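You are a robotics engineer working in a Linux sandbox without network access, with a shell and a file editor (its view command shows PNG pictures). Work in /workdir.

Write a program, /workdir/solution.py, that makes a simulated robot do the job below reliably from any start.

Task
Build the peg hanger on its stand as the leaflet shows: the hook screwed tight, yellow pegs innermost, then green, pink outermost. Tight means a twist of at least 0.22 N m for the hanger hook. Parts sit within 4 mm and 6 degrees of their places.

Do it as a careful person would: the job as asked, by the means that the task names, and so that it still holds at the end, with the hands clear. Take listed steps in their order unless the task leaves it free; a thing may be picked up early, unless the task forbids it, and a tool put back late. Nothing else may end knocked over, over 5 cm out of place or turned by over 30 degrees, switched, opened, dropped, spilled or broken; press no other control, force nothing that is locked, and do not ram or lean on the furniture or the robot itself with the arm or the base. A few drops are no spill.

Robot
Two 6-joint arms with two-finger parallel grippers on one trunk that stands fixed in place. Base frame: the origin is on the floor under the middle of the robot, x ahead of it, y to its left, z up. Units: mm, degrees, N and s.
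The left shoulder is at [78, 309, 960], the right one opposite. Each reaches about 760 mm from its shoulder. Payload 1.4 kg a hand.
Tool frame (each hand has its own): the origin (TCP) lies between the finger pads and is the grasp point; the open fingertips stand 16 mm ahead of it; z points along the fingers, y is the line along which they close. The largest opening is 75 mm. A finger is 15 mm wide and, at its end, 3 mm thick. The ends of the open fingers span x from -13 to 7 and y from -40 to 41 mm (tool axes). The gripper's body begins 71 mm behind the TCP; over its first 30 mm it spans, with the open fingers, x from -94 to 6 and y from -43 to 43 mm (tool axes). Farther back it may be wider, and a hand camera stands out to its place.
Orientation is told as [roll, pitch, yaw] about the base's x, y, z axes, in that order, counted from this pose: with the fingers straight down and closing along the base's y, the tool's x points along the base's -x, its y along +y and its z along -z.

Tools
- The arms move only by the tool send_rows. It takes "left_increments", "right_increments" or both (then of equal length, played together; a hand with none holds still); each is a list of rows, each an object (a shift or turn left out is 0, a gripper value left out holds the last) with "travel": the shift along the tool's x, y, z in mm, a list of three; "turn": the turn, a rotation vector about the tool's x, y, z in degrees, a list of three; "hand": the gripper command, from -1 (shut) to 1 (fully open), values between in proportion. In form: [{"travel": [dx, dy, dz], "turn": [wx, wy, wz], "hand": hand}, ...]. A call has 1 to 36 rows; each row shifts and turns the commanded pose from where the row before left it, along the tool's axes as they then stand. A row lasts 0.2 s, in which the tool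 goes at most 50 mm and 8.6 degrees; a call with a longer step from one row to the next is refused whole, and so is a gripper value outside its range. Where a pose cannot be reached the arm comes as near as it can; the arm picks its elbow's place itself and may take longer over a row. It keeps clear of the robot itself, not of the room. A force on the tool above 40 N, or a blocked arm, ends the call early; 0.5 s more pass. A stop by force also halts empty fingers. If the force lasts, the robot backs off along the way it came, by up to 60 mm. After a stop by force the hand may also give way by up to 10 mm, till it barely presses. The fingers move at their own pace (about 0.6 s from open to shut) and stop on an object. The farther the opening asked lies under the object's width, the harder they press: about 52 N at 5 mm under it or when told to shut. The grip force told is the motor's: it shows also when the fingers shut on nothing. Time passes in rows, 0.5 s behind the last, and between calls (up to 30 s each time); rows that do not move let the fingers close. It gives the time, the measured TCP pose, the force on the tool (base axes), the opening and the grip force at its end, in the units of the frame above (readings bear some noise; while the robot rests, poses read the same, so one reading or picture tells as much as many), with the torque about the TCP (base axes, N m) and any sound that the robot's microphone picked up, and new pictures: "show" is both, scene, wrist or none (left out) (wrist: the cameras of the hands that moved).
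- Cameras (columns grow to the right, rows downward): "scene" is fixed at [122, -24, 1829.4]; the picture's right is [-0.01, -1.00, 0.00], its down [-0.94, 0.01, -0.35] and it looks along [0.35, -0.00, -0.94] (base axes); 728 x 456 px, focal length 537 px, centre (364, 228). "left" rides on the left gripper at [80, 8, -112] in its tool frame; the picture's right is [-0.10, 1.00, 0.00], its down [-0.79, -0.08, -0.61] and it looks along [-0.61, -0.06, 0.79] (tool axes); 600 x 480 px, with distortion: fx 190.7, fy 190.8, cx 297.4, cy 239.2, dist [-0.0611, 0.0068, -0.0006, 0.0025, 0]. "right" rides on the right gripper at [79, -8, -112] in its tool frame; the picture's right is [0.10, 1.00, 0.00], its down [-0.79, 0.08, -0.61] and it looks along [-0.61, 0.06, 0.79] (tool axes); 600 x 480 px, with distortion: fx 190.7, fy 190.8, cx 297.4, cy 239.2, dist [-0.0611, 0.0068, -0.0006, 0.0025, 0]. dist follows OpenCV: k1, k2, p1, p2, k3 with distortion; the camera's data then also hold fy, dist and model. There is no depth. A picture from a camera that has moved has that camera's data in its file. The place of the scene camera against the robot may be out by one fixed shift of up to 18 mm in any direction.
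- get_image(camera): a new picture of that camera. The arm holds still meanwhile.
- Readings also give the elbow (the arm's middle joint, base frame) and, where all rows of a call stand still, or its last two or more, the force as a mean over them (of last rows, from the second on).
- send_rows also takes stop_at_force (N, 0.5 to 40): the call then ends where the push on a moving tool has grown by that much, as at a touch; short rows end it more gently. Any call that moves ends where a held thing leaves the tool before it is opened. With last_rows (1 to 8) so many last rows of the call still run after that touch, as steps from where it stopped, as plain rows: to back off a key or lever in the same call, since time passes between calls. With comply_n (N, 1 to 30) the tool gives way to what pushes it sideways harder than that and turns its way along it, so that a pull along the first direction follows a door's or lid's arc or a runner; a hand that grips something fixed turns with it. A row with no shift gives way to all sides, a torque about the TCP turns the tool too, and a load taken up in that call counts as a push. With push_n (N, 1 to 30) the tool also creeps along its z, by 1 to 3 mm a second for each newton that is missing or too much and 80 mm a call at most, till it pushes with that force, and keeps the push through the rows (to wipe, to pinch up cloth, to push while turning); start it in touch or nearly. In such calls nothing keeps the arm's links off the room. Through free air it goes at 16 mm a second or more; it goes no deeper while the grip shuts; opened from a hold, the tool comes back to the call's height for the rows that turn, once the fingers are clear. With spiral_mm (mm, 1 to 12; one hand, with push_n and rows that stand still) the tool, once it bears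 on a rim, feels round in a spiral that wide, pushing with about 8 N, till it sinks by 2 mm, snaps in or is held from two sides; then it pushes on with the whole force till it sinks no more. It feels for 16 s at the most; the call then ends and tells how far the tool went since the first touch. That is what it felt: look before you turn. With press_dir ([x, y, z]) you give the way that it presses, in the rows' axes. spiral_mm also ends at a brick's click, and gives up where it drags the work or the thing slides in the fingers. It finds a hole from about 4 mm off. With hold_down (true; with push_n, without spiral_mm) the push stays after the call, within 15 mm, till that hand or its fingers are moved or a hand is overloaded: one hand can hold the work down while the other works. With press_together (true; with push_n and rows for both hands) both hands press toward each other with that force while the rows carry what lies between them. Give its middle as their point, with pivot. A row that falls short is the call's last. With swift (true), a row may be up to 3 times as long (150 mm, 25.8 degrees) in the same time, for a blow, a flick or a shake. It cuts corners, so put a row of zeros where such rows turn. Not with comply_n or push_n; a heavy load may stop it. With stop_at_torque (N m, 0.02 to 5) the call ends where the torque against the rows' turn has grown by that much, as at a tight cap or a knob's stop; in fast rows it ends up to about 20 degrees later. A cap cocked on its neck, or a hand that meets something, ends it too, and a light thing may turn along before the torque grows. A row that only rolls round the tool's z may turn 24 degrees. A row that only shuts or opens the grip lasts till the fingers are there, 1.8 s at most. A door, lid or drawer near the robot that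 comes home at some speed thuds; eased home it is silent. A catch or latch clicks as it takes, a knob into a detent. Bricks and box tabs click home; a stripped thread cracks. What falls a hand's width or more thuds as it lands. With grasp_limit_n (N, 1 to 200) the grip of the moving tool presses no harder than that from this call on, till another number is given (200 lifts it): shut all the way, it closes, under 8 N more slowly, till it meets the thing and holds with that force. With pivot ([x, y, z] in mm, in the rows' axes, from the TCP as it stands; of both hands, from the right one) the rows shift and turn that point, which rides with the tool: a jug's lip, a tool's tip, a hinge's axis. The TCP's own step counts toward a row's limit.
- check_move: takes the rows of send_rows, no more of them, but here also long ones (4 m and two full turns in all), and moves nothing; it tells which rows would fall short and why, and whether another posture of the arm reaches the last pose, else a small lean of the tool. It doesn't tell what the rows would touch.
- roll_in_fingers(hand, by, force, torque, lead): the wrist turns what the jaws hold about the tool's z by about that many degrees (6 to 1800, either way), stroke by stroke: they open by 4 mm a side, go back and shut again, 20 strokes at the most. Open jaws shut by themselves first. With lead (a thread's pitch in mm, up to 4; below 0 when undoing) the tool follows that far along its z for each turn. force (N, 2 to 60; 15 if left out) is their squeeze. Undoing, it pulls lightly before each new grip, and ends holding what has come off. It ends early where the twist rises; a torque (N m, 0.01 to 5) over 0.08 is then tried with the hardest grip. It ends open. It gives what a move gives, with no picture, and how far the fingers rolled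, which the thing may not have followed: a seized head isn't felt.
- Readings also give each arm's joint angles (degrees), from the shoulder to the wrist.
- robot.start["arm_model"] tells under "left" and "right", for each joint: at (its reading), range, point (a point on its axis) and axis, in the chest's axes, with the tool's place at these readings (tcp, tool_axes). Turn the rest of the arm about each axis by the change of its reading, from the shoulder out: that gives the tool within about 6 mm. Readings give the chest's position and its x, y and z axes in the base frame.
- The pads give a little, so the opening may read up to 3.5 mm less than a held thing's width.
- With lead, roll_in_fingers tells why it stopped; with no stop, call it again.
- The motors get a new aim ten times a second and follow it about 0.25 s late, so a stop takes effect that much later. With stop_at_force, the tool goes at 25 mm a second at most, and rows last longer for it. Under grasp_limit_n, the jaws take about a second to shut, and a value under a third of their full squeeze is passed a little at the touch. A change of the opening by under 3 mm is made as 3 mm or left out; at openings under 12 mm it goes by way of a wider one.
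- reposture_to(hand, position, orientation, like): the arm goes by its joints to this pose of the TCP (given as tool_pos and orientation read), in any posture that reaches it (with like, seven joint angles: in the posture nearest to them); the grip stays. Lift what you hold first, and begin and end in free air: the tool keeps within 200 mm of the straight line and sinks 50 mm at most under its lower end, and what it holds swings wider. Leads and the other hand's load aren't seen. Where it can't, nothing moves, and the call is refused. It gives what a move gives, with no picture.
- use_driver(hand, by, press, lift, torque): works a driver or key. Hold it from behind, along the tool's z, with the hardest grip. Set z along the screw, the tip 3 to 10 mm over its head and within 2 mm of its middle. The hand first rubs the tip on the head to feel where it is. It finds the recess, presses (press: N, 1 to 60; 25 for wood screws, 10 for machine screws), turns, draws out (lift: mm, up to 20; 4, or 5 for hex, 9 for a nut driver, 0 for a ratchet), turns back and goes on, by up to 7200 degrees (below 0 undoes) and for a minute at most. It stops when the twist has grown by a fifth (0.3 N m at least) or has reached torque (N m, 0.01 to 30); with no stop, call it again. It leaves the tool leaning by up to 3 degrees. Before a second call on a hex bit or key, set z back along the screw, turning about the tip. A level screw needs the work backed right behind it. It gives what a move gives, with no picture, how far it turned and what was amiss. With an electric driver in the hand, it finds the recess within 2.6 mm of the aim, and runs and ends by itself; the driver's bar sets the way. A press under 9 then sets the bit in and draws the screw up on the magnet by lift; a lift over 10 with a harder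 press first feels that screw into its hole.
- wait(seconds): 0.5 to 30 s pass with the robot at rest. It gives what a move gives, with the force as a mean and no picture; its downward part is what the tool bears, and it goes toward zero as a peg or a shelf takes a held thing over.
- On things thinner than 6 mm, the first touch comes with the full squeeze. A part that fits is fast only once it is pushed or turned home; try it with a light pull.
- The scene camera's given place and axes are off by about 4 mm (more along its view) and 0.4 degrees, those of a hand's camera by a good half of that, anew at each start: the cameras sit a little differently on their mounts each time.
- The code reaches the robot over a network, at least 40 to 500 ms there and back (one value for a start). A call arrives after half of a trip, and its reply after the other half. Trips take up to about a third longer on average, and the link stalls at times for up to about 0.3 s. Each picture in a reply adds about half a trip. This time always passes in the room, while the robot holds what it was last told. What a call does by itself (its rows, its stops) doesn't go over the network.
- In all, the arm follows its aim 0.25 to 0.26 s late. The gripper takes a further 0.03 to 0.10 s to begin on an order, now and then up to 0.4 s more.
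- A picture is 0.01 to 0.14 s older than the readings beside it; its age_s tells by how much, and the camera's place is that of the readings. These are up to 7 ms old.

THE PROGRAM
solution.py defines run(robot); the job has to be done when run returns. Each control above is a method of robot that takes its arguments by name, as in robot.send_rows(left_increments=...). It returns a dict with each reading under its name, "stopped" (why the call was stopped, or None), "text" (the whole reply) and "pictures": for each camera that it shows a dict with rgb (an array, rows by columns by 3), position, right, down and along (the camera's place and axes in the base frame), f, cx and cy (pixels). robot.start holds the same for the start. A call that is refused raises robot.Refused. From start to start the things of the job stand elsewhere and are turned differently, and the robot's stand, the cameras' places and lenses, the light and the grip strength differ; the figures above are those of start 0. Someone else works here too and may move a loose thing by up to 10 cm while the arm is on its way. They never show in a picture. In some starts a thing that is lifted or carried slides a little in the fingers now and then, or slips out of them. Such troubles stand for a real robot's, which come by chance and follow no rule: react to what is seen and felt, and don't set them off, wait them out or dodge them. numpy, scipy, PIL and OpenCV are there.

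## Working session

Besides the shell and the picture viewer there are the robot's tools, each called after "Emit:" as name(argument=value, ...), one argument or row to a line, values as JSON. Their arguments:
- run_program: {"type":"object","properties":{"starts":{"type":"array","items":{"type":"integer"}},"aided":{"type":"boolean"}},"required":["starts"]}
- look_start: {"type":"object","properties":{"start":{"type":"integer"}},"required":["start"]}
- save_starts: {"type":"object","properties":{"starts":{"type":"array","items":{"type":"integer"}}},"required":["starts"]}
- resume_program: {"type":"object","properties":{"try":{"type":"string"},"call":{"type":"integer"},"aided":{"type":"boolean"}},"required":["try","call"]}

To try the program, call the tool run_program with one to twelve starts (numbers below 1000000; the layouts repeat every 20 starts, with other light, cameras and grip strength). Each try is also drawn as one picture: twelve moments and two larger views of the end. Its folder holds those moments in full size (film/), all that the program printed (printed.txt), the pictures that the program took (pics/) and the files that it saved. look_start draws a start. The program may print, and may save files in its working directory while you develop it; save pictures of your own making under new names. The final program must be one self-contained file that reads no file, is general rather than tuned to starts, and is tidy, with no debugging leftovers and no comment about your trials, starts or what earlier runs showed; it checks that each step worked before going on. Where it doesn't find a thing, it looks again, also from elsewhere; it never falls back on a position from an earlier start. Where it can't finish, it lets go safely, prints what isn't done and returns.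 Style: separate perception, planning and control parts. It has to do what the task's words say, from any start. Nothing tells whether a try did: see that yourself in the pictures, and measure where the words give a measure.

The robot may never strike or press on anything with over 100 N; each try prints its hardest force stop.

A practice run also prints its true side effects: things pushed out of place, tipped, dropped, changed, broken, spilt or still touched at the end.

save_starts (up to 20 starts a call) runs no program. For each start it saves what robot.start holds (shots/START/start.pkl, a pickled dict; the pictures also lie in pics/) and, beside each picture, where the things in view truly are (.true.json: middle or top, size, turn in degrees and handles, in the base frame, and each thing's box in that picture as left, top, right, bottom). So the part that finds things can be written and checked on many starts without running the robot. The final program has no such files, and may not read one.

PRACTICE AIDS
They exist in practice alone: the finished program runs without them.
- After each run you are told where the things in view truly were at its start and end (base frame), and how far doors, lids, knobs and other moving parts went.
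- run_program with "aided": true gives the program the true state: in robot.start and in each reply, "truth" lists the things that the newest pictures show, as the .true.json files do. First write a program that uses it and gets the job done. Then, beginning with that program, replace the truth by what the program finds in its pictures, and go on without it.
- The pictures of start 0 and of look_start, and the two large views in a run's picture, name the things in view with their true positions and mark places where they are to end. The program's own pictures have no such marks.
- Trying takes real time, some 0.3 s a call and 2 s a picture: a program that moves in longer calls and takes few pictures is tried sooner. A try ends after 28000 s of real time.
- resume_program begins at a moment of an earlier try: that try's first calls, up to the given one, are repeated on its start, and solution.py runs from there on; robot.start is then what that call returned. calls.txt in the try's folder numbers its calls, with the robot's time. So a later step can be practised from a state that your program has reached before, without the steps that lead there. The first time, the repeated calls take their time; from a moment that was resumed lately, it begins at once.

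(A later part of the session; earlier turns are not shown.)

```bash
cd /workdir; wc -l src/*.py; cat src/a_geometry.py src/b_parts.py
```

```text
  293 src/a_geometry.py
  123 src/b_parts.py
  290 src/c_perception.py
  334 src/d_world.py
  303 src/e_planning.py
  151 src/f_control.py
  351 src/g_job.py
 1845 total
"""Builds the peg hanger on its stand: hub, four arms, hook, then the pegs by colour.

Lengths are in mm and angles in degrees.  A pose is a 4 x 4 matrix.  A twist is a shift
and a rotation vector, both along the outer frame's axes and about the body's own origin.
"""
import functools
import itertools
from dataclasses import dataclass, field

import cv2
import numpy as np
from scipy.spatial import ConvexHull, cKDTree
from scipy.spatial.transform import Rotation

# ======================================================================================
# Geometry
# ======================================================================================

X, Y, Z = np.eye(3)
RAD = np.pi / 180


def rot(vector):
    return Rotation.from_rotvec(np.asarray(vector, float) * RAD).as_matrix()


def pose(rotation=np.eye(3), position=(0, 0, 0)):
    matrix = np.eye(4)
    matrix[:3, :3], matrix[:3, 3] = rotation, position
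    return matrix


def at(x=0.0, y=0.0, z=0.0, yaw=0.0):
    return pose(rot(yaw * Z), (x, y, z))


def inverse(matrix):
    return pose(matrix[:3, :3].T, -matrix[:3, :3].T @ matrix[:3, 3])


def apply(matrix, points):
    return points @ matrix[:3, :3].T + matrix[:3, 3]


def nudge(matrix, twist):
    return pose(rot(twist[3:]) @ matrix[:3, :3], matrix[:3, 3] + twist[:3])


def shifted(matrix, shift):
    return pose(matrix[:3, :3], matrix[:3, 3] + shift)


def between(start, end):
    """The twist that takes start to end."""
    turn = Rotation.from_matrix(end[:3, :3] @ start[:3, :3].T).as_rotvec() / RAD
    return np.r_[end[:3, 3] - start[:3, 3], turn]


def carried(offset):
    """Maps a body's twist to the twist of a point fixed to it at this offset."""
    matrix = np.eye(6)
    matrix[:3, 3:] = np.cross(np.eye(3), offset).T * RAD
    return matrix


def turned(matrix):
    """Maps a twist along a frame's own axes to the outer axes."""
    return np.kron(np.eye(2), matrix[:3, :3])


def norm(vectors):
    return np.linalg.norm(vectors, axis=-1)


def unit(vectors):
    return vectors / np.maximum(norm(vectors), 1e-9)[..., None]


def facing(direction, position=(0, 0, 0)):
    """A pose whose z axis is the given direction."""
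    z = unit(np.asarray(direction, float))
    x = unit(np.cross(Y if abs(z[1]) < 0.9 else X, z))
    return pose(np.c_[x, np.cross(z, x), z], position)


def nearest_rotation(matrix):
    u, _, vt = np.linalg.svd(matrix)
    return u @ vt


def lean(matrix):
    """Degrees between a pose's z axis and the vertical."""
    return np.arccos(np.clip(matrix[2, 2], -1, 1)) / RAD


def dashes(start, end, step):
    """Points and tangents spread along a line."""
    count = max(1, int(norm(end - start) / step))
    points = start + np.outer(np.arange(1, count + 1) / (count + 1), end - start)
    return points, np.tile(unit(end - start), (count, 1))


class Solid:
    """A convex solid: what lies behind all its planes, less its holes."""

    def __init__(self, corners, holes=()):
        self.corners, self.holes = np.asarray(corners, float), holes
        self.hull = ConvexHull(self.corners)
        self.planes = np.unique(self.hull.equations.round(5), axis=0)

    def distance(self, points):
        return (points @ self.planes[:, :3].T + self.planes[:, 3]).max(-1)

    def span(self, eye, rays, grow):
        """Where along each ray it enters and leaves the solid."""
        slope = rays @ self.planes[:, :3].T
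        slope[np.abs(slope) < 1e-9] = 1e-9
        reach = (grow - self.planes[:, :3] @ eye - self.planes[:, 3]) / slope
        return np.where(slope < 0, reach, -1e9).max(1), np.where(slope > 0, reach, 1e9).min(1)

    def hides(self, eye, rays, grow):
        enter, leave = self.span(eye, rays, grow)
        enter, leave = np.maximum(enter, 0), np.minimum(leave, 1)
        hidden = leave > enter
        for hole in self.holes if hidden.any() else ():
            start, end = hole.span(eye, rays, 0.05 - grow)
            hidden &= (start > enter) | (end < leave)
        return hidden

    def creases(self, step):
        hull = self.hull
        for facet, neighbours in enumerate(hull.neighbors):
            for corner, other in enumerate(neighbours):
                if other > facet and hull.equations[facet, :3] @ hull.equations[other, :3] < 0.9:
                    yield dashes(*self.corners[np.delete(hull.simplices[facet], corner)], step)

    def flanks(self, eye, step):
        return []


class Cylinder(Solid):
    def __init__(self, radius, bottom, top, frame=np.eye(4), holes=()):
        self.radius, self.ends, self.frame, self.holes = radius, (bottom, top), frame, holes
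        self.origin, self.axis = frame[:3, 3], frame[:3, 2]
        level = self.axis @ self.origin
        self.planes = np.array([[*self.axis, -top - level], [*-self.axis, bottom + level]])
        self.corners = np.vstack([points for points, _ in self.creases(radius / 3)])

    def across(self, vectors):
        return vectors - (vectors @ self.axis)[..., None] * self.axis

    def distance(self, points):
        return np.maximum(super().distance(points), norm(self.across(points - self.origin)) - self.radius)

    def span(self, eye, rays, grow):
        enter, leave = super().span(eye, rays, grow)
        eye, rays = self.across(eye - self.origin), self.across(rays)
        a, b = (rays ** 2).sum(1) + 1e-12, rays @ eye
        root = np.sqrt(np.maximum(b * b - a * (eye @ eye - (self.radius + grow) ** 2), 0))
        return np.maximum(enter, (-b - root) / a), np.minimum(leave, (-b + root) / a)

    def creases(self, step):
        count = max(12, int(2 * np.pi * self.radius / step))
        angle = (np.arange(count) + 0.5) * 2 * np.pi / count
        outward = np.c_[np.cos(angle), np.sin(angle), np.zeros(count)]
        for z in self.ends:
            yield apply(self.frame, self.radius * outward + z * Z), np.cross(Z, outward) @ self.frame[:3, :3].T

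    def flanks(self, eye, step):
        """The two lines along which the eye grazes the cylinder."""
        toward = self.across(eye - self.origin)
        angle = np.arccos(min(1, self.radius / (norm(toward) + 1e-9))) / RAD
        feet = self.origin + self.radius * rot(np.outer((-angle, angle), self.axis)) @ unit(toward)
        return [dashes(*(foot + z * self.axis for z in self.ends), step) for foot in feet]


def box(xs, ys, zs, frame=np.eye(4), holes=()):
    return Solid(apply(frame, np.array(list(itertools.product(xs, ys, zs)), float)), holes)


def both(half):
    return -half, half


class Body:
    """A union of solids, with its edges and clouds of points on and within it."""

    def __init__(self, solids, step=2.5):
        self.solids, self.step = solids, step
        self.corners = np.vstack([solid.corners for solid in solids])
        self.centre = (self.corners.min(0) + self.corners.max(0)) / 2
        self.radius = norm(self.corners - self.centre).max()

    def distance(self, points):
        """Roughly how far each point lies outside; holes count as filled."""
        return np.min([solid.distance(points) for solid in self.solids], axis=0)

    def depth(self, points):
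        return np.max([np.min([-solid.distance(points)] + [hole.distance(points) for hole in solid.holes], axis=0)
                       for solid in self.solids], axis=0)

    def hides(self, eye, points, grow):
        return np.any([solid.hides(eye, points - eye, grow) for solid in self.solids], axis=0)

    def sample(self):
        """Keeps those creases of the solids that are still creases of their union."""
        lines = [line for solid in self.solids for piece in (solid, *solid.holes) for line in piece.creases(self.step)]
        points, tangents = map(np.vstack, zip(*lines))
        u = unit(np.cross(tangents, (0.31, 0.53, 0.79)))
        angles = np.arange(24) * np.pi / 12
        filled = np.mean([self.depth(points + 0.3 * (np.cos(a) * u + np.sin(a) * np.cross(tangents, u))) > 0
                          for a in angles], axis=0)
        sharp = np.abs(np.abs(filled - 0.5) - 0.28) < 0.2
        self.edge_points, self.edge_tangents = points[sharp], tangents[sharp]
        grid = []
        for solid in self.solids:
            axes = [np.linspace(low + 0.01, high - 0.01, int((high - low) / (2 * self.step)) + 3)
                    for low, high in zip(solid.corners.min(0), solid.corners.max(0))]
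            grid.append(np.stack(np.meshgrid(*axes), -1).reshape(-1, 3))
        grid = np.vstack(grid)
        depth = self.depth(grid)
        self.cloud = np.vstack([self.edge_points, grid[(depth > 0) & (depth < 1.5 * self.step)]])
        self.core = np.random.default_rng(0).permutation(grid[depth > 0.8])[:60]
        return self

    def outline(self, eye):
        lines = [line for solid in self.solids for line in solid.flanks(eye, self.step)]
        return map(np.vstack, zip((self.edge_points, self.edge_tangents), *lines))


class Linkage:
    """Kinematics of one arm: a swivel, three parallel hinges and a two-axis wrist."""
    JOINTS = [0, 1, 3, 4, 5, 6]
    SQUARE = np.array([0.0, 0, 90, 0, 90, 0])
    STRAIGHT_ELBOW = 28.0

    def __init__(self, model, chest):
        self.limits = np.array(model["range"], float)[self.JOINTS]
        self.limits[2, 0] = self.STRAIGHT_ELBOW
        self.zero = np.array(model["at"])[self.JOINTS]
        self.points = np.array(model["point"])[self.JOINTS] + chest
        self.axes = unit(np.array(model["axis"])[self.JOINTS])
        self.tool = pose(nearest_rotation(np.array(model["tool_axes"]).T), np.array(model["tcp"]) + chest)
        tool, self.points, axes = self.chain(self.SQUARE)
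        self.zero, self.axes, self.tool = self.SQUARE, axes.round(), pose(tool[:3, :3].round(), tool[:3, 3])
        self.points[:, 1] = self.tool[1, 3] = self.points[:, 1].mean()
        self.points[4, 2] = self.points[5, 2] = self.points[3, 2]
        self.points[2, 0] = self.points[1, 0]
        self.base = self.points[0]
        self.signs = (self.axes * [-Z, Y, Y, Y, Z, -X]).sum(1)

    def chain(self, joints):
        """The tool's pose, and a point on and the direction of each joint's axis."""
        motion, points, axes = np.eye(4), [], []
        for point, axis, turn in zip(self.points, self.axes, rot(self.axes * (joints - self.zero)[:, None])):
            points.append(apply(motion, point))
            axes.append(motion[:3, :3] @ axis)
            motion = motion @ pose(turn, point - turn @ point)
        return motion @ self.tool, np.array(points), np.array(axes)

    def forward(self, joints):
        return self.chain(joints)[0]

    def jacobian(self, joints):
        tool, points, axes = self.chain(joints)
        return np.vstack([np.cross(axes, tool[:3, 3] - points).T * RAD, axes.T])

    def backward(self, tools):
        """Joint angles for one pose or many; beyond reach, the elbow's angle runs on below straight."""
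        base, shoulder, elbow, hinge, wrist, _ = self.points
        rotation = tools[..., :3, :3] @ self.tool[:3, :3].T
        centre = tools[..., :3, 3] + rotation @ (wrist - self.tool[:3, 3]) - base
        swivel = np.arctan2(centre[..., 1], centre[..., 0])
        cos, sin = np.cos(swivel)[..., None], np.sin(swivel)[..., None]
        radial = cos * rotation[..., 0, :] + sin * rotation[..., 1, :]
        sideways = cos * rotation[..., 1, :] - sin * rotation[..., 0, :]
        pitch = np.arctan2(-rotation[..., 2, 0], radial[..., 0])
        link = wrist[0] - hinge[0]
        out = norm(centre[..., :2]) - link * np.cos(pitch) - (shoulder - base)[0]
        up = centre[..., 2] + link * np.sin(pitch) - (shoulder - base)[2]
        upper, fore = norm(elbow - shoulder), norm(hinge - elbow)
        cosine = (out ** 2 + up ** 2 - upper ** 2 - fore ** 2) / (2 * upper * fore)
        bend = np.arccos(np.clip(cosine, -1, 1))
        raised = np.arctan2(out, up) - np.arctan2(fore * np.sin(bend), upper + fore * np.cos(bend))
        folded = bend + np.arcsin((hinge - elbow)[2] / fore) - np.maximum(cosine - 1, 0)
        angles = np.stack([-swivel, raised, folded, (pitch - raised - folded + 1.5 * np.pi) % (2 * np.pi) - np.pi,
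                           np.arccos(np.clip(-sideways[..., 0], -1, 1)),
                           np.arctan2(sideways[..., 2], sideways[..., 1])], -1) / RAD
        return self.SQUARE + self.signs * (angles - self.SQUARE)

    def room(self, joints):
        """Degrees left to the nearest joint limit."""
        return np.minimum(joints - self.limits[:, 0], self.limits[:, 1] - joints).min(-1)


# ======================================================================================
# Shapes of the things and of the robot
# ======================================================================================

TABLE = 740.0
TABLE_AREA = np.array([[320.0, -560.0], [900.0, 560.0]])
POST_TOP, TENON_TOP = 85.5, 98.4
HUB_TOP, STUD_TOP = 27.7, 51.5
SOCKET = 17.5
ARM_THICK, TONGUE, TONGUE_END = 9.2, -70.5, -29.0
RINGS = (-20.0, 20.0, 60.0)
RAIL_TOP, RACK_TOP = 26.8, 90.0
PEG_HEAD, PEG_LENGTH = 13.2, 92.0
HOOK_EYE = 52.5
RACK_HOLES = [(x, y) for x in (-50, 0, 50) for y in (-69, -23, 23, 69)]
PEG_COLOURS = ("yellow", "green", "pink")
ON_RAILS = at(z=RAIL_TOP + ARM_THICK)


@dataclass(eq=False)
class Part:
    """A kind of thing: its shape, by how many equal steps it can be turned, and how it may lie."""
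    name: str
    body: Body
    symmetry: int
    rests: list = field(default_factory=lambda: [np.eye(4)])


def lying(body, *downs):
    """The poses in which a body lies on the table with about these of its directions downward."""
    planes = ConvexHull(body.corners).equations
    centre = body.core.mean(0)
    feet = centre - (planes[:, :3] @ centre + planes[:, 3])[:, None] * planes[:, :3]
    stable = planes[(feet @ planes[:, :3].T + planes[:, 3]).max(1) < 0.3]
    faces = [stable[(stable[:, :3] @ down).argmax()] for down in downs]
    return [pose(Rotation.align_vectors(-Z, face[:3])[0].as_matrix(), -face[3] * Z) for face in faces]


TENON = Part("tenon", Body([box(both(7.85), both(7.85), (POST_TOP - 0.5, TENON_TOP))], 1.5).sample(), 4)


def stand_part():
    return Part("stand", Body([Cylinder(49.6, 0, 11.2), Cylinder(16.2, 11, POST_TOP), *TENON.body.solids]).sample(), 4)


def hub_part():
    sockets = [box((SOCKET - 4.15, SOCKET + 4.15), both(6.25), (4, HUB_TOP + 1), at(yaw=yaw))
               for yaw in range(0, 360, 90)]
    body = Body([box(both(26), both(26), (0, HUB_TOP), holes=sockets), Cylinder(4.7, HUB_TOP - 1, STUD_TOP)]).sample()
    return Part("hub", body, 4, lying(body, -Z, X, X + 1.2 * Z))


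def arm_part():
    flat = (-ARM_THICK, 0)
    rings = [Cylinder(14.9, *flat, at(x), [Cylinder(9.25, -ARM_THICK - 0.1, 0.1, at(x))]) for x in RINGS]
    necks = [box((x + 11, x + 29), both(6.95), flat) for x in RINGS[:2]]
    bar = box((-75, RINGS[0] - 10), both(9.85), flat)
    tongue = box((TONGUE - 3.9, TONGUE + 3.9), both(5.9), (TONGUE_END, -1))
    body = Body(rings + necks + [bar, tongue]).sample()
    return Part("arm", body, 1, lying(body, -Z, Y, -Y, Z))


def hook_part():
    upright = pose(rot(90 * X), (0, 0, HOOK_EYE))
    mouth = Solid([(x, y, z + HOOK_EYE) for x, z in ((0, 0), (-40, -8), (-40, -40), (0, -40)) for y in both(3.85)])
    eye = Cylinder(22, *both(3.75), upright, [Cylinder(15, *both(3.85), upright), mouth])
    body = Body([Cylinder(26, 0, 4.8), Cylinder(14.2, 4, 20), Cylinder(4.3, 19, 33), eye]).sample()
    return Part("hook", body, 1, lying(body, -Z, Y + 0.3 * Z, 0.3 * Z - Y))


def peg_part():
    jaws = Solid([(x, y, z) for x in both(4.5) for half, z in ((7.7, -38), (5, -82), (2.2, -PEG_LENGTH)) for y in both(half)])
    body = Body([Cylinder(11.1, -PEG_HEAD, 0), Cylinder(8.2, -23, -PEG_HEAD + 1), Cylinder(2, -40, -22), jaws]).sample()
    return Part("peg", body, 1, lying(body, X, Y))


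def rack_part():
    legs = [box(both(75), (95.4, 104.6), (0, RACK_TOP), at(yaw=yaw)) for yaw in (0, 180)]
    return Part("rack", Body([box(both(75), both(104.6), (RACK_TOP - 8, RACK_TOP))] + legs, 4).sample(), 2)


def rails_part():
    rails = [box((x - 4.8, x + 4.8), both(100), (0, RAIL_TOP)) for x in (-46, 40)]
    ties = [box((-46, 40), (y - 4, y + 4), (0, 8)) for y in both(96)]
    return Part("rails", Body(rails + ties).sample(), 1)


def leaflet_part():
    return Part("leaflet", Body([box((0, 298), both(210.5), (-2, 0))], 5).sample(), 1,
                [pose(rot(-56.5 * Y), (0, 0, 3))])


STAND, HUB, ARM, HOOK, PEG = stand_part(), hub_part(), arm_part(), hook_part(), peg_part()
RACK, RAILS, LEAFLET = rack_part(), rails_part(), leaflet_part()

FINGER_TIP = ((6, 16, 3), (-7, 16, 3), (-17, 4, 5), (-35, -18, 9), (5.5, -18, 10), (5.5, 0, 7))
FINGER_ROOT = ((-35, -18, 9), (5.5, -18, 10), (5.5, -62, 25), (-55, -33, 10), (-55, -62, 25))
FINGER_HEEL = ((-55, -33, 10), (-95, -47, 6), (-95, -62, 12), (-55, -62, 25))


def finger(side):
    """One finger with its pad in the plane y = 0; each corner is x, z and the thickness there."""
    return Body([Solid([(x, side * y, z) for x, z, thick in piece for y in (0, thick)])
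                 for piece in (FINGER_TIP, FINGER_ROOT, FINGER_HEEL)])


FINGERS = {side: finger(side) for side in (-1, 1)}
PALM = Body([box((-94, 6), both(43), (-101, -66)), Cylinder(32, -205, -100, at(-44))])
CAMERA_POD = Body([box((74, 102), both(21), (-136, -106)), box((-20, 80), both(12), (-130, -112))])
UPPER_ARM = Body([Cylinder(48, -30, 300)])
WRIST = Body([Cylinder(48, -45, 85)])


def gripper(opening):
    """The bodies of a gripper, each with its pose in the tool frame."""
    return [(body, at(y=side * opening / 2)) for side, body in FINGERS.items()] + [(PALM, at()), (CAMERA_POD, at())]


def links(points):
    """The bodies of an arm's links, given the points on its joints' axes."""
    return [(body, facing(points[i + 1] - points[i], points[i])) for i, body in ((1, UPPER_ARM), (2, UPPER_ARM), (3, WRIST))]
```

```bash
cd /workdir; cat src/c_perception.py
```

```text
# ======================================================================================
# Perception
# ======================================================================================

RANDOM = np.random.default_rng(0)
GOOD_FIT = 0.55
RESTING = np.array([1, 1, 0, 0, 0, 1.0])


def spread(shift, turn):
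    return np.array([shift] * 3 + [turn] * 3, float)


class View:
    """One picture with its lens, its edges and its colours."""

    def __init__(self, camera, picture):
        self.camera = camera
        self.image = picture["rgb"].astype(np.float32)
        self.size = np.array(self.image.shape[1::-1])
        self.focal = np.array([picture["f"], picture.get("fy", picture["f"])])
        self.middle = np.array([picture["cx"], picture["cy"]]) - 0.5
        self.distortion = np.array(picture.get("dist", np.zeros(5)), float)
        axes = np.array([picture["right"], picture["down"], picture["along"]]).T
        self.told = self.pose = pose(nearest_rotation(axes), picture["position"])
        self.smooth = cv2.GaussianBlur(self.image, (0, 0), 0.9)
        self.edge_distance = self.edge_distances()
        self.colours = self.classify(self.table_colour())

    def project(self, points):
        local = apply(inverse(self.pose), points)
        flat = np.clip(local[..., :2] / np.maximum(local[..., 2:], 1), -2.2, 2.2)
        x, y = flat[..., 0], flat[..., 1]
        r = x * x + y * y
        k1, k2, p1, p2, k3 = self.distortion
        gain = 1 + r * (k1 + r * (k2 + r * k3))
        bent = [x * gain + 2 * p1 * x * y + p2 * (r + 2 * x * x), y * gain + p1 * (r + 2 * y * y) + 2 * p2 * x * y]
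        return np.stack(bent, -1) * self.focal + self.middle

    def shows(self, points):
        local, pixels = apply(inverse(self.pose), points), self.project(points)
        return ((local[..., 2] > 20) & (norm(local[..., :2]) < 2.1 * local[..., 2])
                & (pixels > 5).all(-1) & (pixels < self.size - 6).all(-1))

    def on_level(self, pixels, height):
        """Where the rays through these pixels meet a level plane; those that miss it go far off."""
        lens = np.array([[self.focal[0], 0, self.middle[0]], [0, self.focal[1], self.middle[1]], [0, 0, 1]])
        flat = cv2.undistortPointsIter(pixels.reshape(-1, 1, 2).astype(float), lens, self.distortion, None, None,
                                       (3, 30, 1e-8)).reshape(-1, 2)
        rays = np.c_[flat, np.ones(len(flat))] @ self.pose[:3, :3].T
        return self.pose[:3, 3] + rays * ((height - self.pose[2, 3]) / np.minimum(rays[:, 2], -1e-3))[:, None]

    def cells(self, points):
        """Row and column of each point."""
        pixels = np.clip(self.project(points) + 0.5, 0, self.size - 1).astype(int)
        return pixels[..., 1], pixels[..., 0]

    def edge_distances(self):
        """For eight directions, how far each pixel is from an edge that faces that way."""
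        gx, gy = cv2.Sobel(self.smooth, cv2.CV_32F, 1, 0), cv2.Sobel(self.smooth, cv2.CV_32F, 0, 1)
        channel = (gx * gx + gy * gy).argmax(2)[..., None]
        gx, gy = (np.take_along_axis(g, channel, 2)[..., 0] for g in (gx, gy))
        edges = cv2.Canny(gx.astype(np.int16), gy.astype(np.int16), 22, 40, L2gradient=True) > 0
        angle = np.arctan2(gy, gx)
        return np.stack([cv2.distanceTransform((~edges | (np.abs(np.sin(angle - k * np.pi / 8)) > 0.36)).astype(np.uint8),
                                               cv2.DIST_L2, 3) for k in range(8)])

    def table_colour(self):
        grid = np.stack(np.meshgrid(*np.linspace(*TABLE_AREA, 70).T, [TABLE]), -1).reshape(-1, 3)
        colours = self.smooth[self.cells(grid[self.shows(grid)])]
        red, green, blue = np.log(colours + 4).T
        beige = colours[(np.abs(red - green - 0.12) < 0.14) & (np.abs(blue - green + 0.3) < 0.17) & (green > 4)]
        return np.median(beige, axis=0) if len(beige) > 20 else np.array([160.0, 142, 110])

    def classify(self, table):
        """Masks of the parts' colours, judged against the table's so that the light drops out."""
        red, green, blue = np.moveaxis(np.log((self.smooth + 4) / (table + 4)), 2, 0)
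        reddish, bluish = red - green, blue - green
        return {"blue": (reddish < -0.11) & (bluish > 0.34),
                "pink": (reddish > 0.28) & (bluish > 0.12),
                "green": (reddish < -0.3) & (bluish < 0.05),
                "yellow": (np.abs(reddish - 0.05) < 0.2) & (bluish < -0.45 - np.maximum(reddish - 0.12, 0) * 4),
                "wood": (reddish > 0.15) & (bluish < 0.05) & (bluish > -0.65),
                "white": (np.abs(reddish + 0.03) < 0.11) & (np.abs(bluish - 0.17) < 0.115) & (green > -0.55)}

    def seek_edges(self, pixels, normals, reach):
        """For each pixel, how far along its normal the likeliest edge lies, and whether there is one."""
        steps = np.arange(-reach - 1, reach + 1.01, 0.5)
        line = pixels[:, None] + steps[None, :, None] * normals[:, None]
        along = (normals[:, ::-1] * (1, -1))[:, None]
        profile = sum(cv2.remap(self.image, (line + side * along).astype(np.float32), None, cv2.INTER_CUBIC,
                                borderMode=cv2.BORDER_REPLICATE) for side in (-0.7, 0, 0.7)) / 3
        slope = norm(profile[:, 2:] - profile[:, :-2]) / np.sqrt(3)
        before, here, after, steps = slope[:, :-2], slope[:, 1:-1], slope[:, 2:], steps[2:-2]
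        score = ((here >= before) & (here > after) & (here > 3)) * np.sqrt(here) * np.exp(-0.5 * (steps / (0.6 * reach)) ** 2)
        best = np.arange(len(pixels)), score.argmax(1)
        fine = 0.25 * (before - after)[best] / np.minimum((before - 2 * here + after)[best], -1e-6)
        return steps[best[1]] + fine, score[best] > 0


@dataclass
class Fit:
    """A part's pose in a picture; pull is the twist by which the guess held it back."""
    pose: np.ndarray
    pull: np.ndarray
    covariance: np.ndarray
    quality: float
    seen: float


@dataclass
class Features:
    """What a picture should show of a part, in the part's frame: edges, points within, and points just outside."""
    points: np.ndarray
    normals: np.ndarray
    weights: np.ndarray
    core: np.ndarray
    halo: np.ndarray
    seen: float


def octant(normals):
    return np.round(np.arctan2(normals[..., 1], normals[..., 0]) * 8 / np.pi).astype(int) % 8


class Matcher:
    """Fits one part's shape to one picture, among bodies that may hide it."""

    def __init__(self, view, part, colour, screens, alike=()):
        self.view, self.body, self.mask = view, part.body, view.colours[colour]
        self.eye, self.screens, self.alike = view.pose[:3, 3], screens, alike

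    def unhidden(self, points, screens=None):
        """Which of these points are in the picture and behind no other body."""
        clear = self.view.shows(points)
        rays = points - self.eye
        for body, place, grow in self.screens if screens is None else screens:
            centre = apply(place, body.centre) - self.eye
            nearest = np.clip(rays @ centre / (rays ** 2).sum(1), 0, 1)[:, None] * rays
            near = np.flatnonzero(clear & (norm(nearest - centre) < body.radius + grow))
            if len(near):
                back = inverse(place)
                clear[near] = ~body.hides(apply(back, self.eye), apply(back, points[near]), grow)
        return clear

    def features(self, place):
        eye = apply(inverse(place), self.eye)
        points, tangents = self.body.outline(eye)
        front = ~self.body.hides(eye, points, -0.15)
        points, tangents = points[front], tangents[front]
        clear = self.unhidden(apply(place, points))
        points, tangents = points[clear], tangents[clear]
        run = self.view.project(apply(place, points + 0.1 * tangents)) - self.view.project(apply(place, points))
        weights = np.minimum(2, norm(run) * 10 * self.body.step / 3)
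        core = self.body.core[self.unhidden(apply(place, self.body.core))]
        aside = unit(np.cross(points - eye, tangents)) * (norm(points - eye) * 3.5 / self.view.focal[0])[:, None]
        halo = RANDOM.permutation(np.vstack([points + aside, points - aside]))[:200]
        beyond = eye + 8 * (halo - eye)
        halo = halo[~self.body.hides(eye, beyond, 0.7) & self.unhidden(apply(place, beyond), self.alike)]
        return Features(points, unit(run)[:, ::-1] * (-1, 1), weights, core, halo, clear.mean())

    def coloured(self, points):
        """The share of these points that show the part's colour."""
        return self.mask[self.view.cells(points)].sum(-1) / max(1, points.shape[-2])

    def search(self, place, covariance, features):
        """The best-looking pose within the given uncertainty, by repeated sampling."""
        weights = features.weights
        some = RANDOM.choice(len(weights), min(len(weights), 90), replace=False, p=weights / weights.sum())
        direction = octant(features.normals[some])
        root = np.linalg.cholesky(covariance)
        blur = self.blur(place, covariance)
        draws = np.vstack([np.zeros(6), RANDOM.normal(size=(int(np.clip(150 * blur, 200, 2500)), 6))])
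        for shrink in (0.4, 0.25, 0.15, 0.1, 0.06, 0.03):
            cap = np.clip(1.5 * blur * shrink, 2.5, 8)
            twists = draws @ root.T
            turns, origins = (rot(twists[:, 3:]) @ place[:3, :3]).transpose(0, 2, 1), place[:3, 3] + twists[:, None, :3]
            gaps = self.view.edge_distance[(direction, *self.view.cells(features.points[some] @ turns + origins))]
            cost = (np.minimum(gaps, cap).mean(1) / cap + 0.004 * (draws ** 2).sum(1)
                    + 0.5 * self.coloured(features.halo[:30] @ turns + origins)
                    - 0.5 * self.coloured(features.core[:24] @ turns + origins))
            best = draws[np.argsort(cost)[:15]]
            draws = np.vstack([best, np.repeat(best, 20, 0) + 1.3 * shrink * RANDOM.normal(size=(300, 6))])
        return nudge(place, root @ best[0])

    def slopes(self, place, points):
        """Pixels of these points, and how they move with a twist of the part."""
        pixels = self.view.project(apply(place, points))
        moved = [self.view.project(apply(nudge(place, 0.01 * axis), points)) for axis in np.eye(6)]
        return pixels, np.stack([(other - pixels) / 0.01 for other in moved], -1)

    def blur(self, place, covariance):
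        """The uncertainty in pixels."""
        slopes = self.slopes(place, self.body.core[:12])[1]
        return np.sqrt(np.einsum("nij,jk,nik->n", slopes, covariance, slopes).mean())

    def fit(self, guess, covariance):
        """The pose near a guess at which the edges agree best; None if too little is in sight."""
        place, features = guess, self.features(guess)
        covariance = covariance + 1e-4 * np.eye(6)
        if features.weights.sum() > 8 and self.blur(guess, covariance) > 1:
            place = self.search(guess, covariance, features)
            features = self.features(place)
        points, normals, weights = features.points, features.normals, features.weights
        if weights.sum() <= 8 or features.seen < 0.2:
            return None
        stiffness = np.linalg.inv(covariance)
        for reach in (2.5, 2, 1.5, 1.5):
            pixels, slopes = self.slopes(place, points)
            offsets, found = self.view.seek_edges(pixels, normals, reach)
            slopes = np.einsum("ni,nij->nj", normals, slopes)
            step, drift = np.zeros(6), between(guess, place)
            for _ in range(4):
                trust = weights * found / (1 + ((offsets - slopes @ step) / (0.35 * reach)) ** 2) / 0.5 ** 2
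                information = slopes.T @ (slopes * trust[:, None])
                step = np.linalg.solve(information + stiffness, slopes.T @ (trust * offsets) - stiffness @ drift)
            place = nudge(place, step)
        on_edge = self.view.edge_distance[(octant(normals), *self.view.cells(apply(place, points)))] < 1.5
        quality = np.average(on_edge & found & (np.abs(offsets - slopes @ step) < 0.9), weights=weights)
        if len(features.core) > 3:
            quality *= min(1, 0.5 + self.coloured(apply(place, features.core)))
        if len(features.halo) > 8:
            quality *= min(1, 1.2 - self.coloured(apply(place, features.halo)))
        information += 1e-3 * np.eye(6)
        drift = between(guess, place)
        unbiased = np.linalg.solve(information, stiffness @ drift)
        return Fit(place, unbiased, np.linalg.inv(information) + self.shape_doubt(place), quality, features.seen)

    def contrast(self, place):
        """How sharply the picture changes across the part's edges if it has this pose."""
        features = self.features(place)
        pixels, aside = self.view.project(apply(place, features.points)), 0.7 * features.normals
        sides = cv2.remap(self.view.smooth, np.float32([pixels + aside, pixels - aside]), None, cv2.INTER_LINEAR)
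        return np.average(np.sqrt(norm(sides[0] - sides[1])), weights=features.weights)

    def shape_doubt(self, place):
        """Covariance that stays however many edges agree, as shading and shape shift them all alike."""
        ray = apply(place, self.body.centre) - self.eye
        pixel = norm(ray) / self.view.focal[0]
        sideways, turn = 0.12 + 0.2 * pixel, 0.002 + 0.3 * pixel / self.body.radius
        sigma = np.array([sideways, sideways, sideways + 0.7 * turn * norm(ray)] + [turn / RAD] * 3)
        root = carried(-place[:3, :3] @ self.body.centre) @ turned(facing(ray)) * sigma
        return root @ root.T

    def hunt(self, rests, yaws, claimed, area, tries):
        """Fits of the part wherever its colour shows on the table outside the claimed bodies, best first."""
        mask = cv2.morphologyEx(self.mask.astype(np.uint8), cv2.MORPH_OPEN, np.ones((2, 2)))
        pixels = np.argwhere(mask)[:, ::-1]
        guesses, scores = [], []
        for rest in rests if len(pixels) else ():
            middle = apply(rest, self.body.core).mean(0)
            spots = self.view.on_level(RANDOM.permutation(pixels)[:20000], TABLE + middle[2])
            spots = spots[((spots[:, :2] > area[0]) & (spots[:, :2] < area[1])).all(1)]
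            spots = spots[np.unique((spots[:, :2] // (self.body.radius / 9)), axis=0, return_index=True)[1]]
            spots = spots[self.unhidden(spots) & self.unhidden(2 * spots - self.eye, claimed)]
            spots = RANDOM.permutation(spots)[:500]
            for yaw in yaws if len(spots) else ():
                base = at(yaw=yaw) @ shifted(rest, -middle)
                scores.append(self.rough_scores(base, spots))
                guesses += [(base, spot) for spot in spots]
        fits, tried = [], []
        for index in np.argsort(-np.concatenate(scores))[:3000] if scores else ():
            guess = shifted(*guesses[index])
            marks = apply(guess, self.body.core[:8])
            if all(norm(marks - other).mean() > 0.35 * self.body.radius for other in tried):
                tried.append(marks)
                fits.append(self.fit(guess, self.leeway(guess)))
                if len(tried) == tries:
                    break
        return sorted(filter(None, fits), key=lambda fit: -fit.quality * min(1, 0.5 + fit.seen))

    def leeway(self, guess):
        """Covariance of a guess that comes from a hunt."""
        scatter = RESTING * spread(self.body.radius / 9 + 2, 7) + spread(0.012 * norm(guess[:3, 3] - self.eye), 1)
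        return np.diag(scatter ** 2)

    def rough_scores(self, base, spots):
        """How well colour and edges agree if the part, turned as base, lay at each of these spots."""
        eye = apply(inverse(shifted(base, np.median(spots, axis=0))), self.eye)
        points, tangents = self.body.outline(eye)
        some = RANDOM.permutation(len(points))[:140]
        some = some[~self.body.hides(eye, points[some], -0.15)]
        points = apply(base, points[some]) + spots[:, None]
        run = self.view.project(points + tangents[some] @ base[:3, :3].T) - self.view.project(points)
        direction = octant(run[..., ::-1] * (-1, 1))
        cap = np.maximum(3, self.view.focal[0] * self.body.radius / 6 / norm(spots - self.eye))[:, None]
        gaps = np.minimum(self.view.edge_distance[(direction, *self.view.cells(points))] / cap, 1).mean(1)
        return self.coloured(apply(base, self.body.core) + spots[:, None]) - gaps
```

```bash
cd /workdir; cat src/d_world.py
```

```text
class Belief:
    """A Kalman filter over the robot's calibration and the poses of all things."""

    def __init__(self):
        self.mean, self.covariance, self.used = np.zeros(300), np.zeros((300, 300)), 0

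    def add(self, sigma, mean=0.0):
        block = slice(self.used, self.used + len(sigma))
        self.used, self.mean[block] = block.stop, mean
        self.loosen(block, sigma)
        return block

    def rows(self, block, matrix):
        """A Jacobian that is this matrix on the block and zero elsewhere."""
        jacobian = np.zeros((len(matrix), len(self.mean)))
        jacobian[:, block] = matrix
        return jacobian

    def spread_of(self, jacobian):
        return jacobian @ self.covariance @ jacobian.T

    def loosen(self, block, sigma):
        self.covariance[block, block] += np.diag(np.square(sigma))

    def redefine(self, block, jacobian, sigma):
        """Makes the block's error a function of all errors, plus fresh noise."""
        own, cross = self.spread_of(jacobian), jacobian @ self.covariance
        self.covariance[block], self.covariance[:, block] = cross, cross.T
        self.covariance[block, block] = own
        self.loosen(block, sigma)

    def update(self, jacobian, surprise, noise):
        cross = self.covariance @ jacobian.T
        gain = cross @ np.linalg.inv(jacobian @ cross + noise)
        self.mean += gain @ surprise
        self.covariance -= gain @ cross.T
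        self.covariance = (self.covariance + self.covariance.T) / 2


def told_pose(readings, side):
    rotation = Rotation.from_euler("xyz", readings[side + "_orientation"], degrees=True).as_matrix()
    return pose(rotation @ np.diag([-1.0, 1, -1]), readings[side + "_tool_pos"])


class Limb:
    """Where one arm truly is, given what its motors read."""
    PLAY = np.array([0.14, 0.09, 0.06, 0.12, 0.16, 0.12])
    MASSES = np.array([1.2, 1.0, 0.5, 0.8])
    CARRIED_BY = np.triu(np.ones((4, 4)))[[0, 0, 1, 2, 3, 3]]

    def __init__(self, side, start, belief):
        self.side, self.belief = side, belief
        self.linkage = Linkage(start["arm_model"][side], np.array(start["chest position"]))
        self.mount = inverse(told_pose(start, side)) @ View(side, start["pictures"][side]).told
        self.offsets = belief.add([2.0] * 6)
        self.sag = belief.add([0, 0.05, 0.08, 0.25, 0.5, 0.8], [0, 0.02, 0.06, 0.28, 0.68, 1.5])
        self.footing = belief.add([4, 4, 4, 0.8, 0.8, 0])
        self.mount_error = belief.add(spread(1.5, 0.3))
        self.play = belief.add(self.PLAY)
        self.joints, self.opening = self.linkage.backward(told_pose(start, side)), 75.0

    def note(self, joints):
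        """Takes new motor angles; the play in the joints is then another."""
        travel = np.abs(joints - self.joints).max()
        if travel > 0.12:
            self.belief.mean[self.play] *= 0.4
            self.belief.redefine(self.play, self.belief.rows(self.play, 0.4 * np.eye(6)), 0.92 * self.PLAY)
            self.belief.loosen(self.offsets, [0.004 * np.sqrt(travel)] * 6)
        self.joints = joints

    def gravity(self, joints):
        """The torque of the arm's own weight about each joint, N m."""
        tool, points, axes = self.linkage.chain(joints)
        centres = np.array([points[1:3].mean(0), points[2:4].mean(0), points[4], apply(tool, np.array([-35, 0, -90]))])
        moments = np.cross(centres[None] - points[:, None], -0.0098 * Z) @ axes[..., None]
        return (moments[..., 0] * self.MASSES * self.CARRIED_BY).sum(1)

    def bend(self, joints):
        """By how much the links stand off the motors' angles."""
        mean = self.belief.mean
        return mean[self.offsets] + mean[self.sag] * self.gravity(joints)

    def base(self):
        foot = pose(position=self.linkage.base)
        return nudge(foot, self.belief.mean[self.footing]) @ inverse(foot)

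    def chain(self, joints):
        tool, points, _ = self.linkage.chain(joints + self.bend(joints))
        base = self.base()
        return base @ tool, apply(base, points)

    def tool(self):
        """The tool's pose now and its Jacobian on the belief."""
        angles = self.joints + self.bend(self.joints) + self.belief.mean[self.play]
        tool, slopes, rows = self.base() @ self.linkage.forward(angles), self.linkage.jacobian(angles), self.belief.rows
        return tool, (rows(self.offsets, slopes) + rows(self.play, slopes)
                      + rows(self.sag, slopes * self.gravity(self.joints))
                      + rows(self.footing, carried(tool[:3, 3] - self.linkage.base)))

    def attached(self, place, block):
        """Pose and Jacobian of something fixed to the tool, whose own error is in this block."""
        tool, jacobian = self.tool()
        place = tool @ nudge(place, self.belief.mean[block])
        return place, carried(place[:3, 3] - tool[:3, 3]) @ jacobian + self.belief.rows(block, turned(tool))

    def rough_joints(self, tools):
        return self.linkage.backward(inverse(self.base()) @ tools) - self.belief.mean[self.offsets]

    def joints_for(self, tool):
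        """The motor angles that truly put the tool there."""
        angles = self.linkage.backward(inverse(self.base()) @ tool)
        return angles - self.bend(angles - self.belief.mean[self.offsets])

    def bodies(self, joints=None, opening=None):
        tool, points = self.chain(self.joints if joints is None else joints)
        hand = gripper(self.opening if opening is None else opening)
        return [(body, tool @ place) for body, place in hand] + links(points)


@dataclass(eq=False)
class Thing:
    """One real thing; its place is in its holder's tool frame while it is held."""
    part: Part
    colour: str
    block: slice
    place: np.ndarray = None
    holder: Limb = None
    seat: "Seat" = None
    loose: bool = True

    def __str__(self):
        return f"{self.colour} {self.part.name}"


@dataclass(eq=False)
class Seat:
    """A place for a part on another thing: its poses there, how deep it goes in, and its leading point."""
    base: Thing
    poses: list
    depth: float
    tip: np.ndarray


class World:
    """What is known of the robot and the things on the table."""

    def __init__(self, start):
        self.belief = Belief()
        self.limbs = {side: Limb(side, start, self.belief) for side in ("left", "right")}
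        self.scene_error = self.belief.add(spread(11, 0.4))
        self.things = []

    def new(self, part, colour, loose=True):
        self.things.append(Thing(part, colour, self.belief.add(np.zeros(6)), loose=loose))
        return self.things[-1]

    def known(self, *left_out):
        return [thing for thing in self.things if thing.place is not None and thing not in left_out]

    def locate(self, thing):
        if thing.holder:
            return thing.holder.attached(thing.place, thing.block)
        return nudge(thing.place, self.belief.mean[thing.block]), self.belief.rows(thing.block, np.eye(6))

    def pose(self, thing):
        return self.locate(thing)[0] if thing.holder else nudge(thing.place, self.belief.mean[thing.block])

    def grip(self, thing):
        """A held thing's pose in the tool frame."""
        return nudge(thing.place, self.belief.mean[thing.block])

    def put(self, thing, place, sigma, like=None, holder=None):
        """Sets a thing's pose, as uncertain as the given (pose, Jacobian) that it hangs on, and sigma more."""
        jacobian = np.zeros((6, len(self.belief.mean)))
        if like:
            jacobian = carried(place[:3, 3] - like[0][:3, 3]) @ like[1]
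        if holder:
            tool, of_tool = holder.tool()
            jacobian = turned(tool).T @ (jacobian - carried(place[:3, 3] - tool[:3, 3]) @ of_tool)
            place = inverse(tool) @ place
        thing.place, thing.holder, thing.seat, self.belief.mean[thing.block] = place, holder, None, 0
        self.belief.redefine(thing.block, jacobian, sigma)

    def held_by(self, limb):
        return next((thing for thing in self.things if thing.holder is limb), None)

    def view(self, camera, picture):
        view = View(camera, picture)
        if camera in self.limbs:
            limb = self.limbs[camera]
            limb.note(limb.linkage.backward(view.told @ inverse(limb.mount)))
        return view

    def camera(self, view):
        if view.camera in self.limbs:
            limb = self.limbs[view.camera]
            return limb.attached(limb.mount, limb.mount_error)
        return nudge(view.told, self.belief.mean[self.scene_error]), self.belief.rows(self.scene_error, np.eye(6))

    def matcher(self, view, thing):
        view.pose = self.camera(view)[0]
        screens = [(other.part.body, self.pose(other), -0.15) for other in self.known(thing)]
        for side, limb in self.limbs.items():
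            bodies = limb.bodies()
            screens += [(*body, 1.5) for body in bodies[:3]] if side == view.camera else [(*body, 6) for body in bodies]
        alike = [(other.part.body, self.pose(other), 2) for other in self.known(thing) if other.colour == thing.colour]
        return Matcher(view, thing.part, thing.colour, screens, alike)

    def relation(self, view, thing):
        """A thing's pose, and the Jacobian of its twist as the camera would see it."""
        (place, of_thing), (camera, of_camera) = self.locate(thing), self.camera(view)
        return place, of_thing - carried(place[:3, 3] - camera[:3, 3]) @ of_camera

    def mishap(self, thing):
        """The covariance of a slip between the pads or, for a thing at rest, of a small knock."""
        if not thing.holder:
            return np.diag(spread(3.5, 4) ** 2)
        tool = thing.holder.tool()[0]
        root = carried(self.pose(thing)[:3, 3] - apply(tool, 10 * Z)) @ turned(tool) * (3.5, 1, 3.5, 2.5, 9, 2.5)
        return root @ root.T

    def measure(self, view, thing):
        """Updates the belief by the thing's look in a picture.  True: seen; False: not there; None: out of sight."""
        place, jacobian = self.relation(view, thing)
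        expected, matcher = self.belief.spread_of(jacobian), self.matcher(view, thing)
        if not view.shows(apply(place, thing.part.body.core)).any():
            return None
        fit = matcher.fit(place, 2 * expected + np.diag(spread(0.5, 0.5) ** 2))
        for reach, doubtful in ((0.3, 0.75), (1, 0.68), (1, 0.6), (4, GOOD_FIT)):
            if fit and fit.quality < doubtful:
                wide = matcher.fit(place, 2 * expected + reach * self.mishap(thing))
                fit = wide if wide and wide.quality > fit.quality + 0.04 + 0.03 * reach else fit
        TRACE(view, thing, fit, place, expected)
        if fit is None or fit.quality < GOOD_FIT:
            return False if fit and fit.seen > 0.45 else None
        self.absorb(view, thing, fit)
        return True

    def absorb(self, view, thing, fit):
        """Takes in a fit; one far off what was expected means that the thing, or else the hand, has shifted."""
        place, jacobian = self.relation(view, thing)
        moved = between(place, fit.pose)
        surprise = moved + fit.pull
        if surprise @ np.linalg.solve(self.belief.spread_of(jacobian) + fit.covariance, surprise) > 25:
            if thing.holder:
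                axes = turned(thing.holder.tool()[0])
                self.belief.covariance[thing.block, thing.block] += axes.T @ self.mishap(thing) @ axes
            elif thing.loose:
                self.belief.loosen(thing.block, spread(norm(moved[:3]) + 0.5, norm(moved[3:]) + 0.5))
            elif view.camera in self.limbs:
                self.belief.loosen(self.limbs[view.camera].play, 3 * Limb.PLAY)
        self.belief.update(jacobian, surprise, fit.covariance)

    def discover(self, view, things, rests, area=TABLE_AREA):
        """Hunts a picture for things of one kind that have no known place."""
        missing = [thing for thing in things if thing.place is None]
        if not missing:
            return
        part, colour = missing[0].part, missing[0].colour
        claimed = [(other.part.body, self.pose(other), 8 if other.part is LEAFLET else 4) for other in self.known()
                   if other.colour == colour or other.part is LEAFLET]
        yaws = np.arange(0, 360 / part.symmetry, np.clip(800 / part.body.radius, 8, 20))
        matcher = self.matcher(view, missing[0])
        for fit in matcher.hunt(rests, yaws, claimed, area, 6 + 3 * len(missing)):
            place = laid(rests, fit.pose, view.pose[:3, 3])
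            if missing and fit.quality > GOOD_FIT + 0.05 and fit.seen > 0.5 and self.vacant(part, place):
                thing = missing.pop(0)
                self.put(thing, place, RESTING * spread(30, 30) + spread(0.5, 0.3))
                self.absorb(view, thing, fit)

    def square_up(self, view, stand):
        """Finds how the stand's tenon is turned, which only a close picture tells."""
        (place, jacobian), matcher = self.locate(stand), Matcher(view, TENON, stand.colour, [])
        view.pose, jacobian[5] = self.camera(view)[0], 0
        place = max((place @ at(yaw=yaw) for yaw in range(-45, 45, 2)), key=matcher.contrast)
        self.put(stand, place, (0, 0, 0, 0, 0, 4), (place, jacobian))

    def misfit(self, thing, seat):
        """How far the thing's tip is from its place in the seat, and the Jacobian of that."""
        (place, of_thing), (base, of_base) = self.locate(thing), self.locate(seat.base)
        tip, home = apply(place, seat.tip), apply(base @ seat.poses[0], seat.tip)
        return tip - home, (carried(tip - place[:3, 3]) @ of_thing - carried(home - base[:3, 3]) @ of_base)[:3]

    def bind(self, thing, sigma):
        """Takes in that a thing's tip is in its seat, so that each of the two tells of the other."""
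        miss, jacobian = self.misfit(thing, thing.seat)
        self.belief.update(jacobian, -miss, np.diag(np.square(sigma)))

    def occupant(self, seat):
        return next((thing for thing in self.things if thing.seat is seat), None)

    def expect(self, view, thing, seat):
        """Looks whether a thing of unknown place is in this seat."""
        self.put(thing, self.pose(seat.base) @ seat.poses[0], (1.2, 1.2, 0.4, 1, 1, 3), self.locate(seat.base))
        if self.measure(view, thing):
            thing.seat = seat
        else:
            thing.place = None

    def read_holes(self, view, seats, pegs):
        """Looks which colour of peg stands in each of these seats."""
        for seat in seats:
            view.pose = self.camera(view)[0]
            head = view.cells(apply(self.pose(seat.base) @ seat.poses[0], PEG.body.core * (1, 1, 0)))
            colour = max(PEG_COLOURS, key=lambda name: view.colours[name][head].mean())
            peg = next((peg for peg in pegs if peg.place is None and peg.colour == colour), None)
            if peg and not self.occupant(seat) and view.colours[colour][head].mean() > 0.4:
                self.expect(view, peg, seat)

    def jostle(self, things, sigma):
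        """Notes that these things may have shifted together, about the first of them."""
        pivot = self.pose(things[0])[:3, 3]
        slopes = sum(self.belief.rows(thing.block, carried(self.pose(thing)[:3, 3] - pivot).T) for thing in things)
        self.belief.covariance += slopes.T @ np.diag(np.square(sigma)) @ slopes

    def vacant(self, part, place):
        core = apply(place, part.body.core)
        return all((other.part.body.distance(apply(inverse(self.pose(other)), core)) < 0).mean() < 0.2
                   for other in self.known())


def laid(rests, place, eye):
    """The nearest way of resting on the table, slid along the line of sight."""
    rest = max(rests, key=lambda rest: rest[2, :3] @ place[2, :3])
    turn = place[:3, :3] @ rest[:3, :3].T
    ray = place[:3, 3] - eye
    spot = place[:3, 3] + ray * (TABLE + rest[2, 3] - place[2, 3]) / ray[2]
    return pose(rot(np.arctan2(turn[1, 0] - turn[0, 1], turn[0, 0] + turn[1, 1]) / RAD * Z) @ rest[:3, :3], spot)


def TRACE(*arguments):
    pass
```

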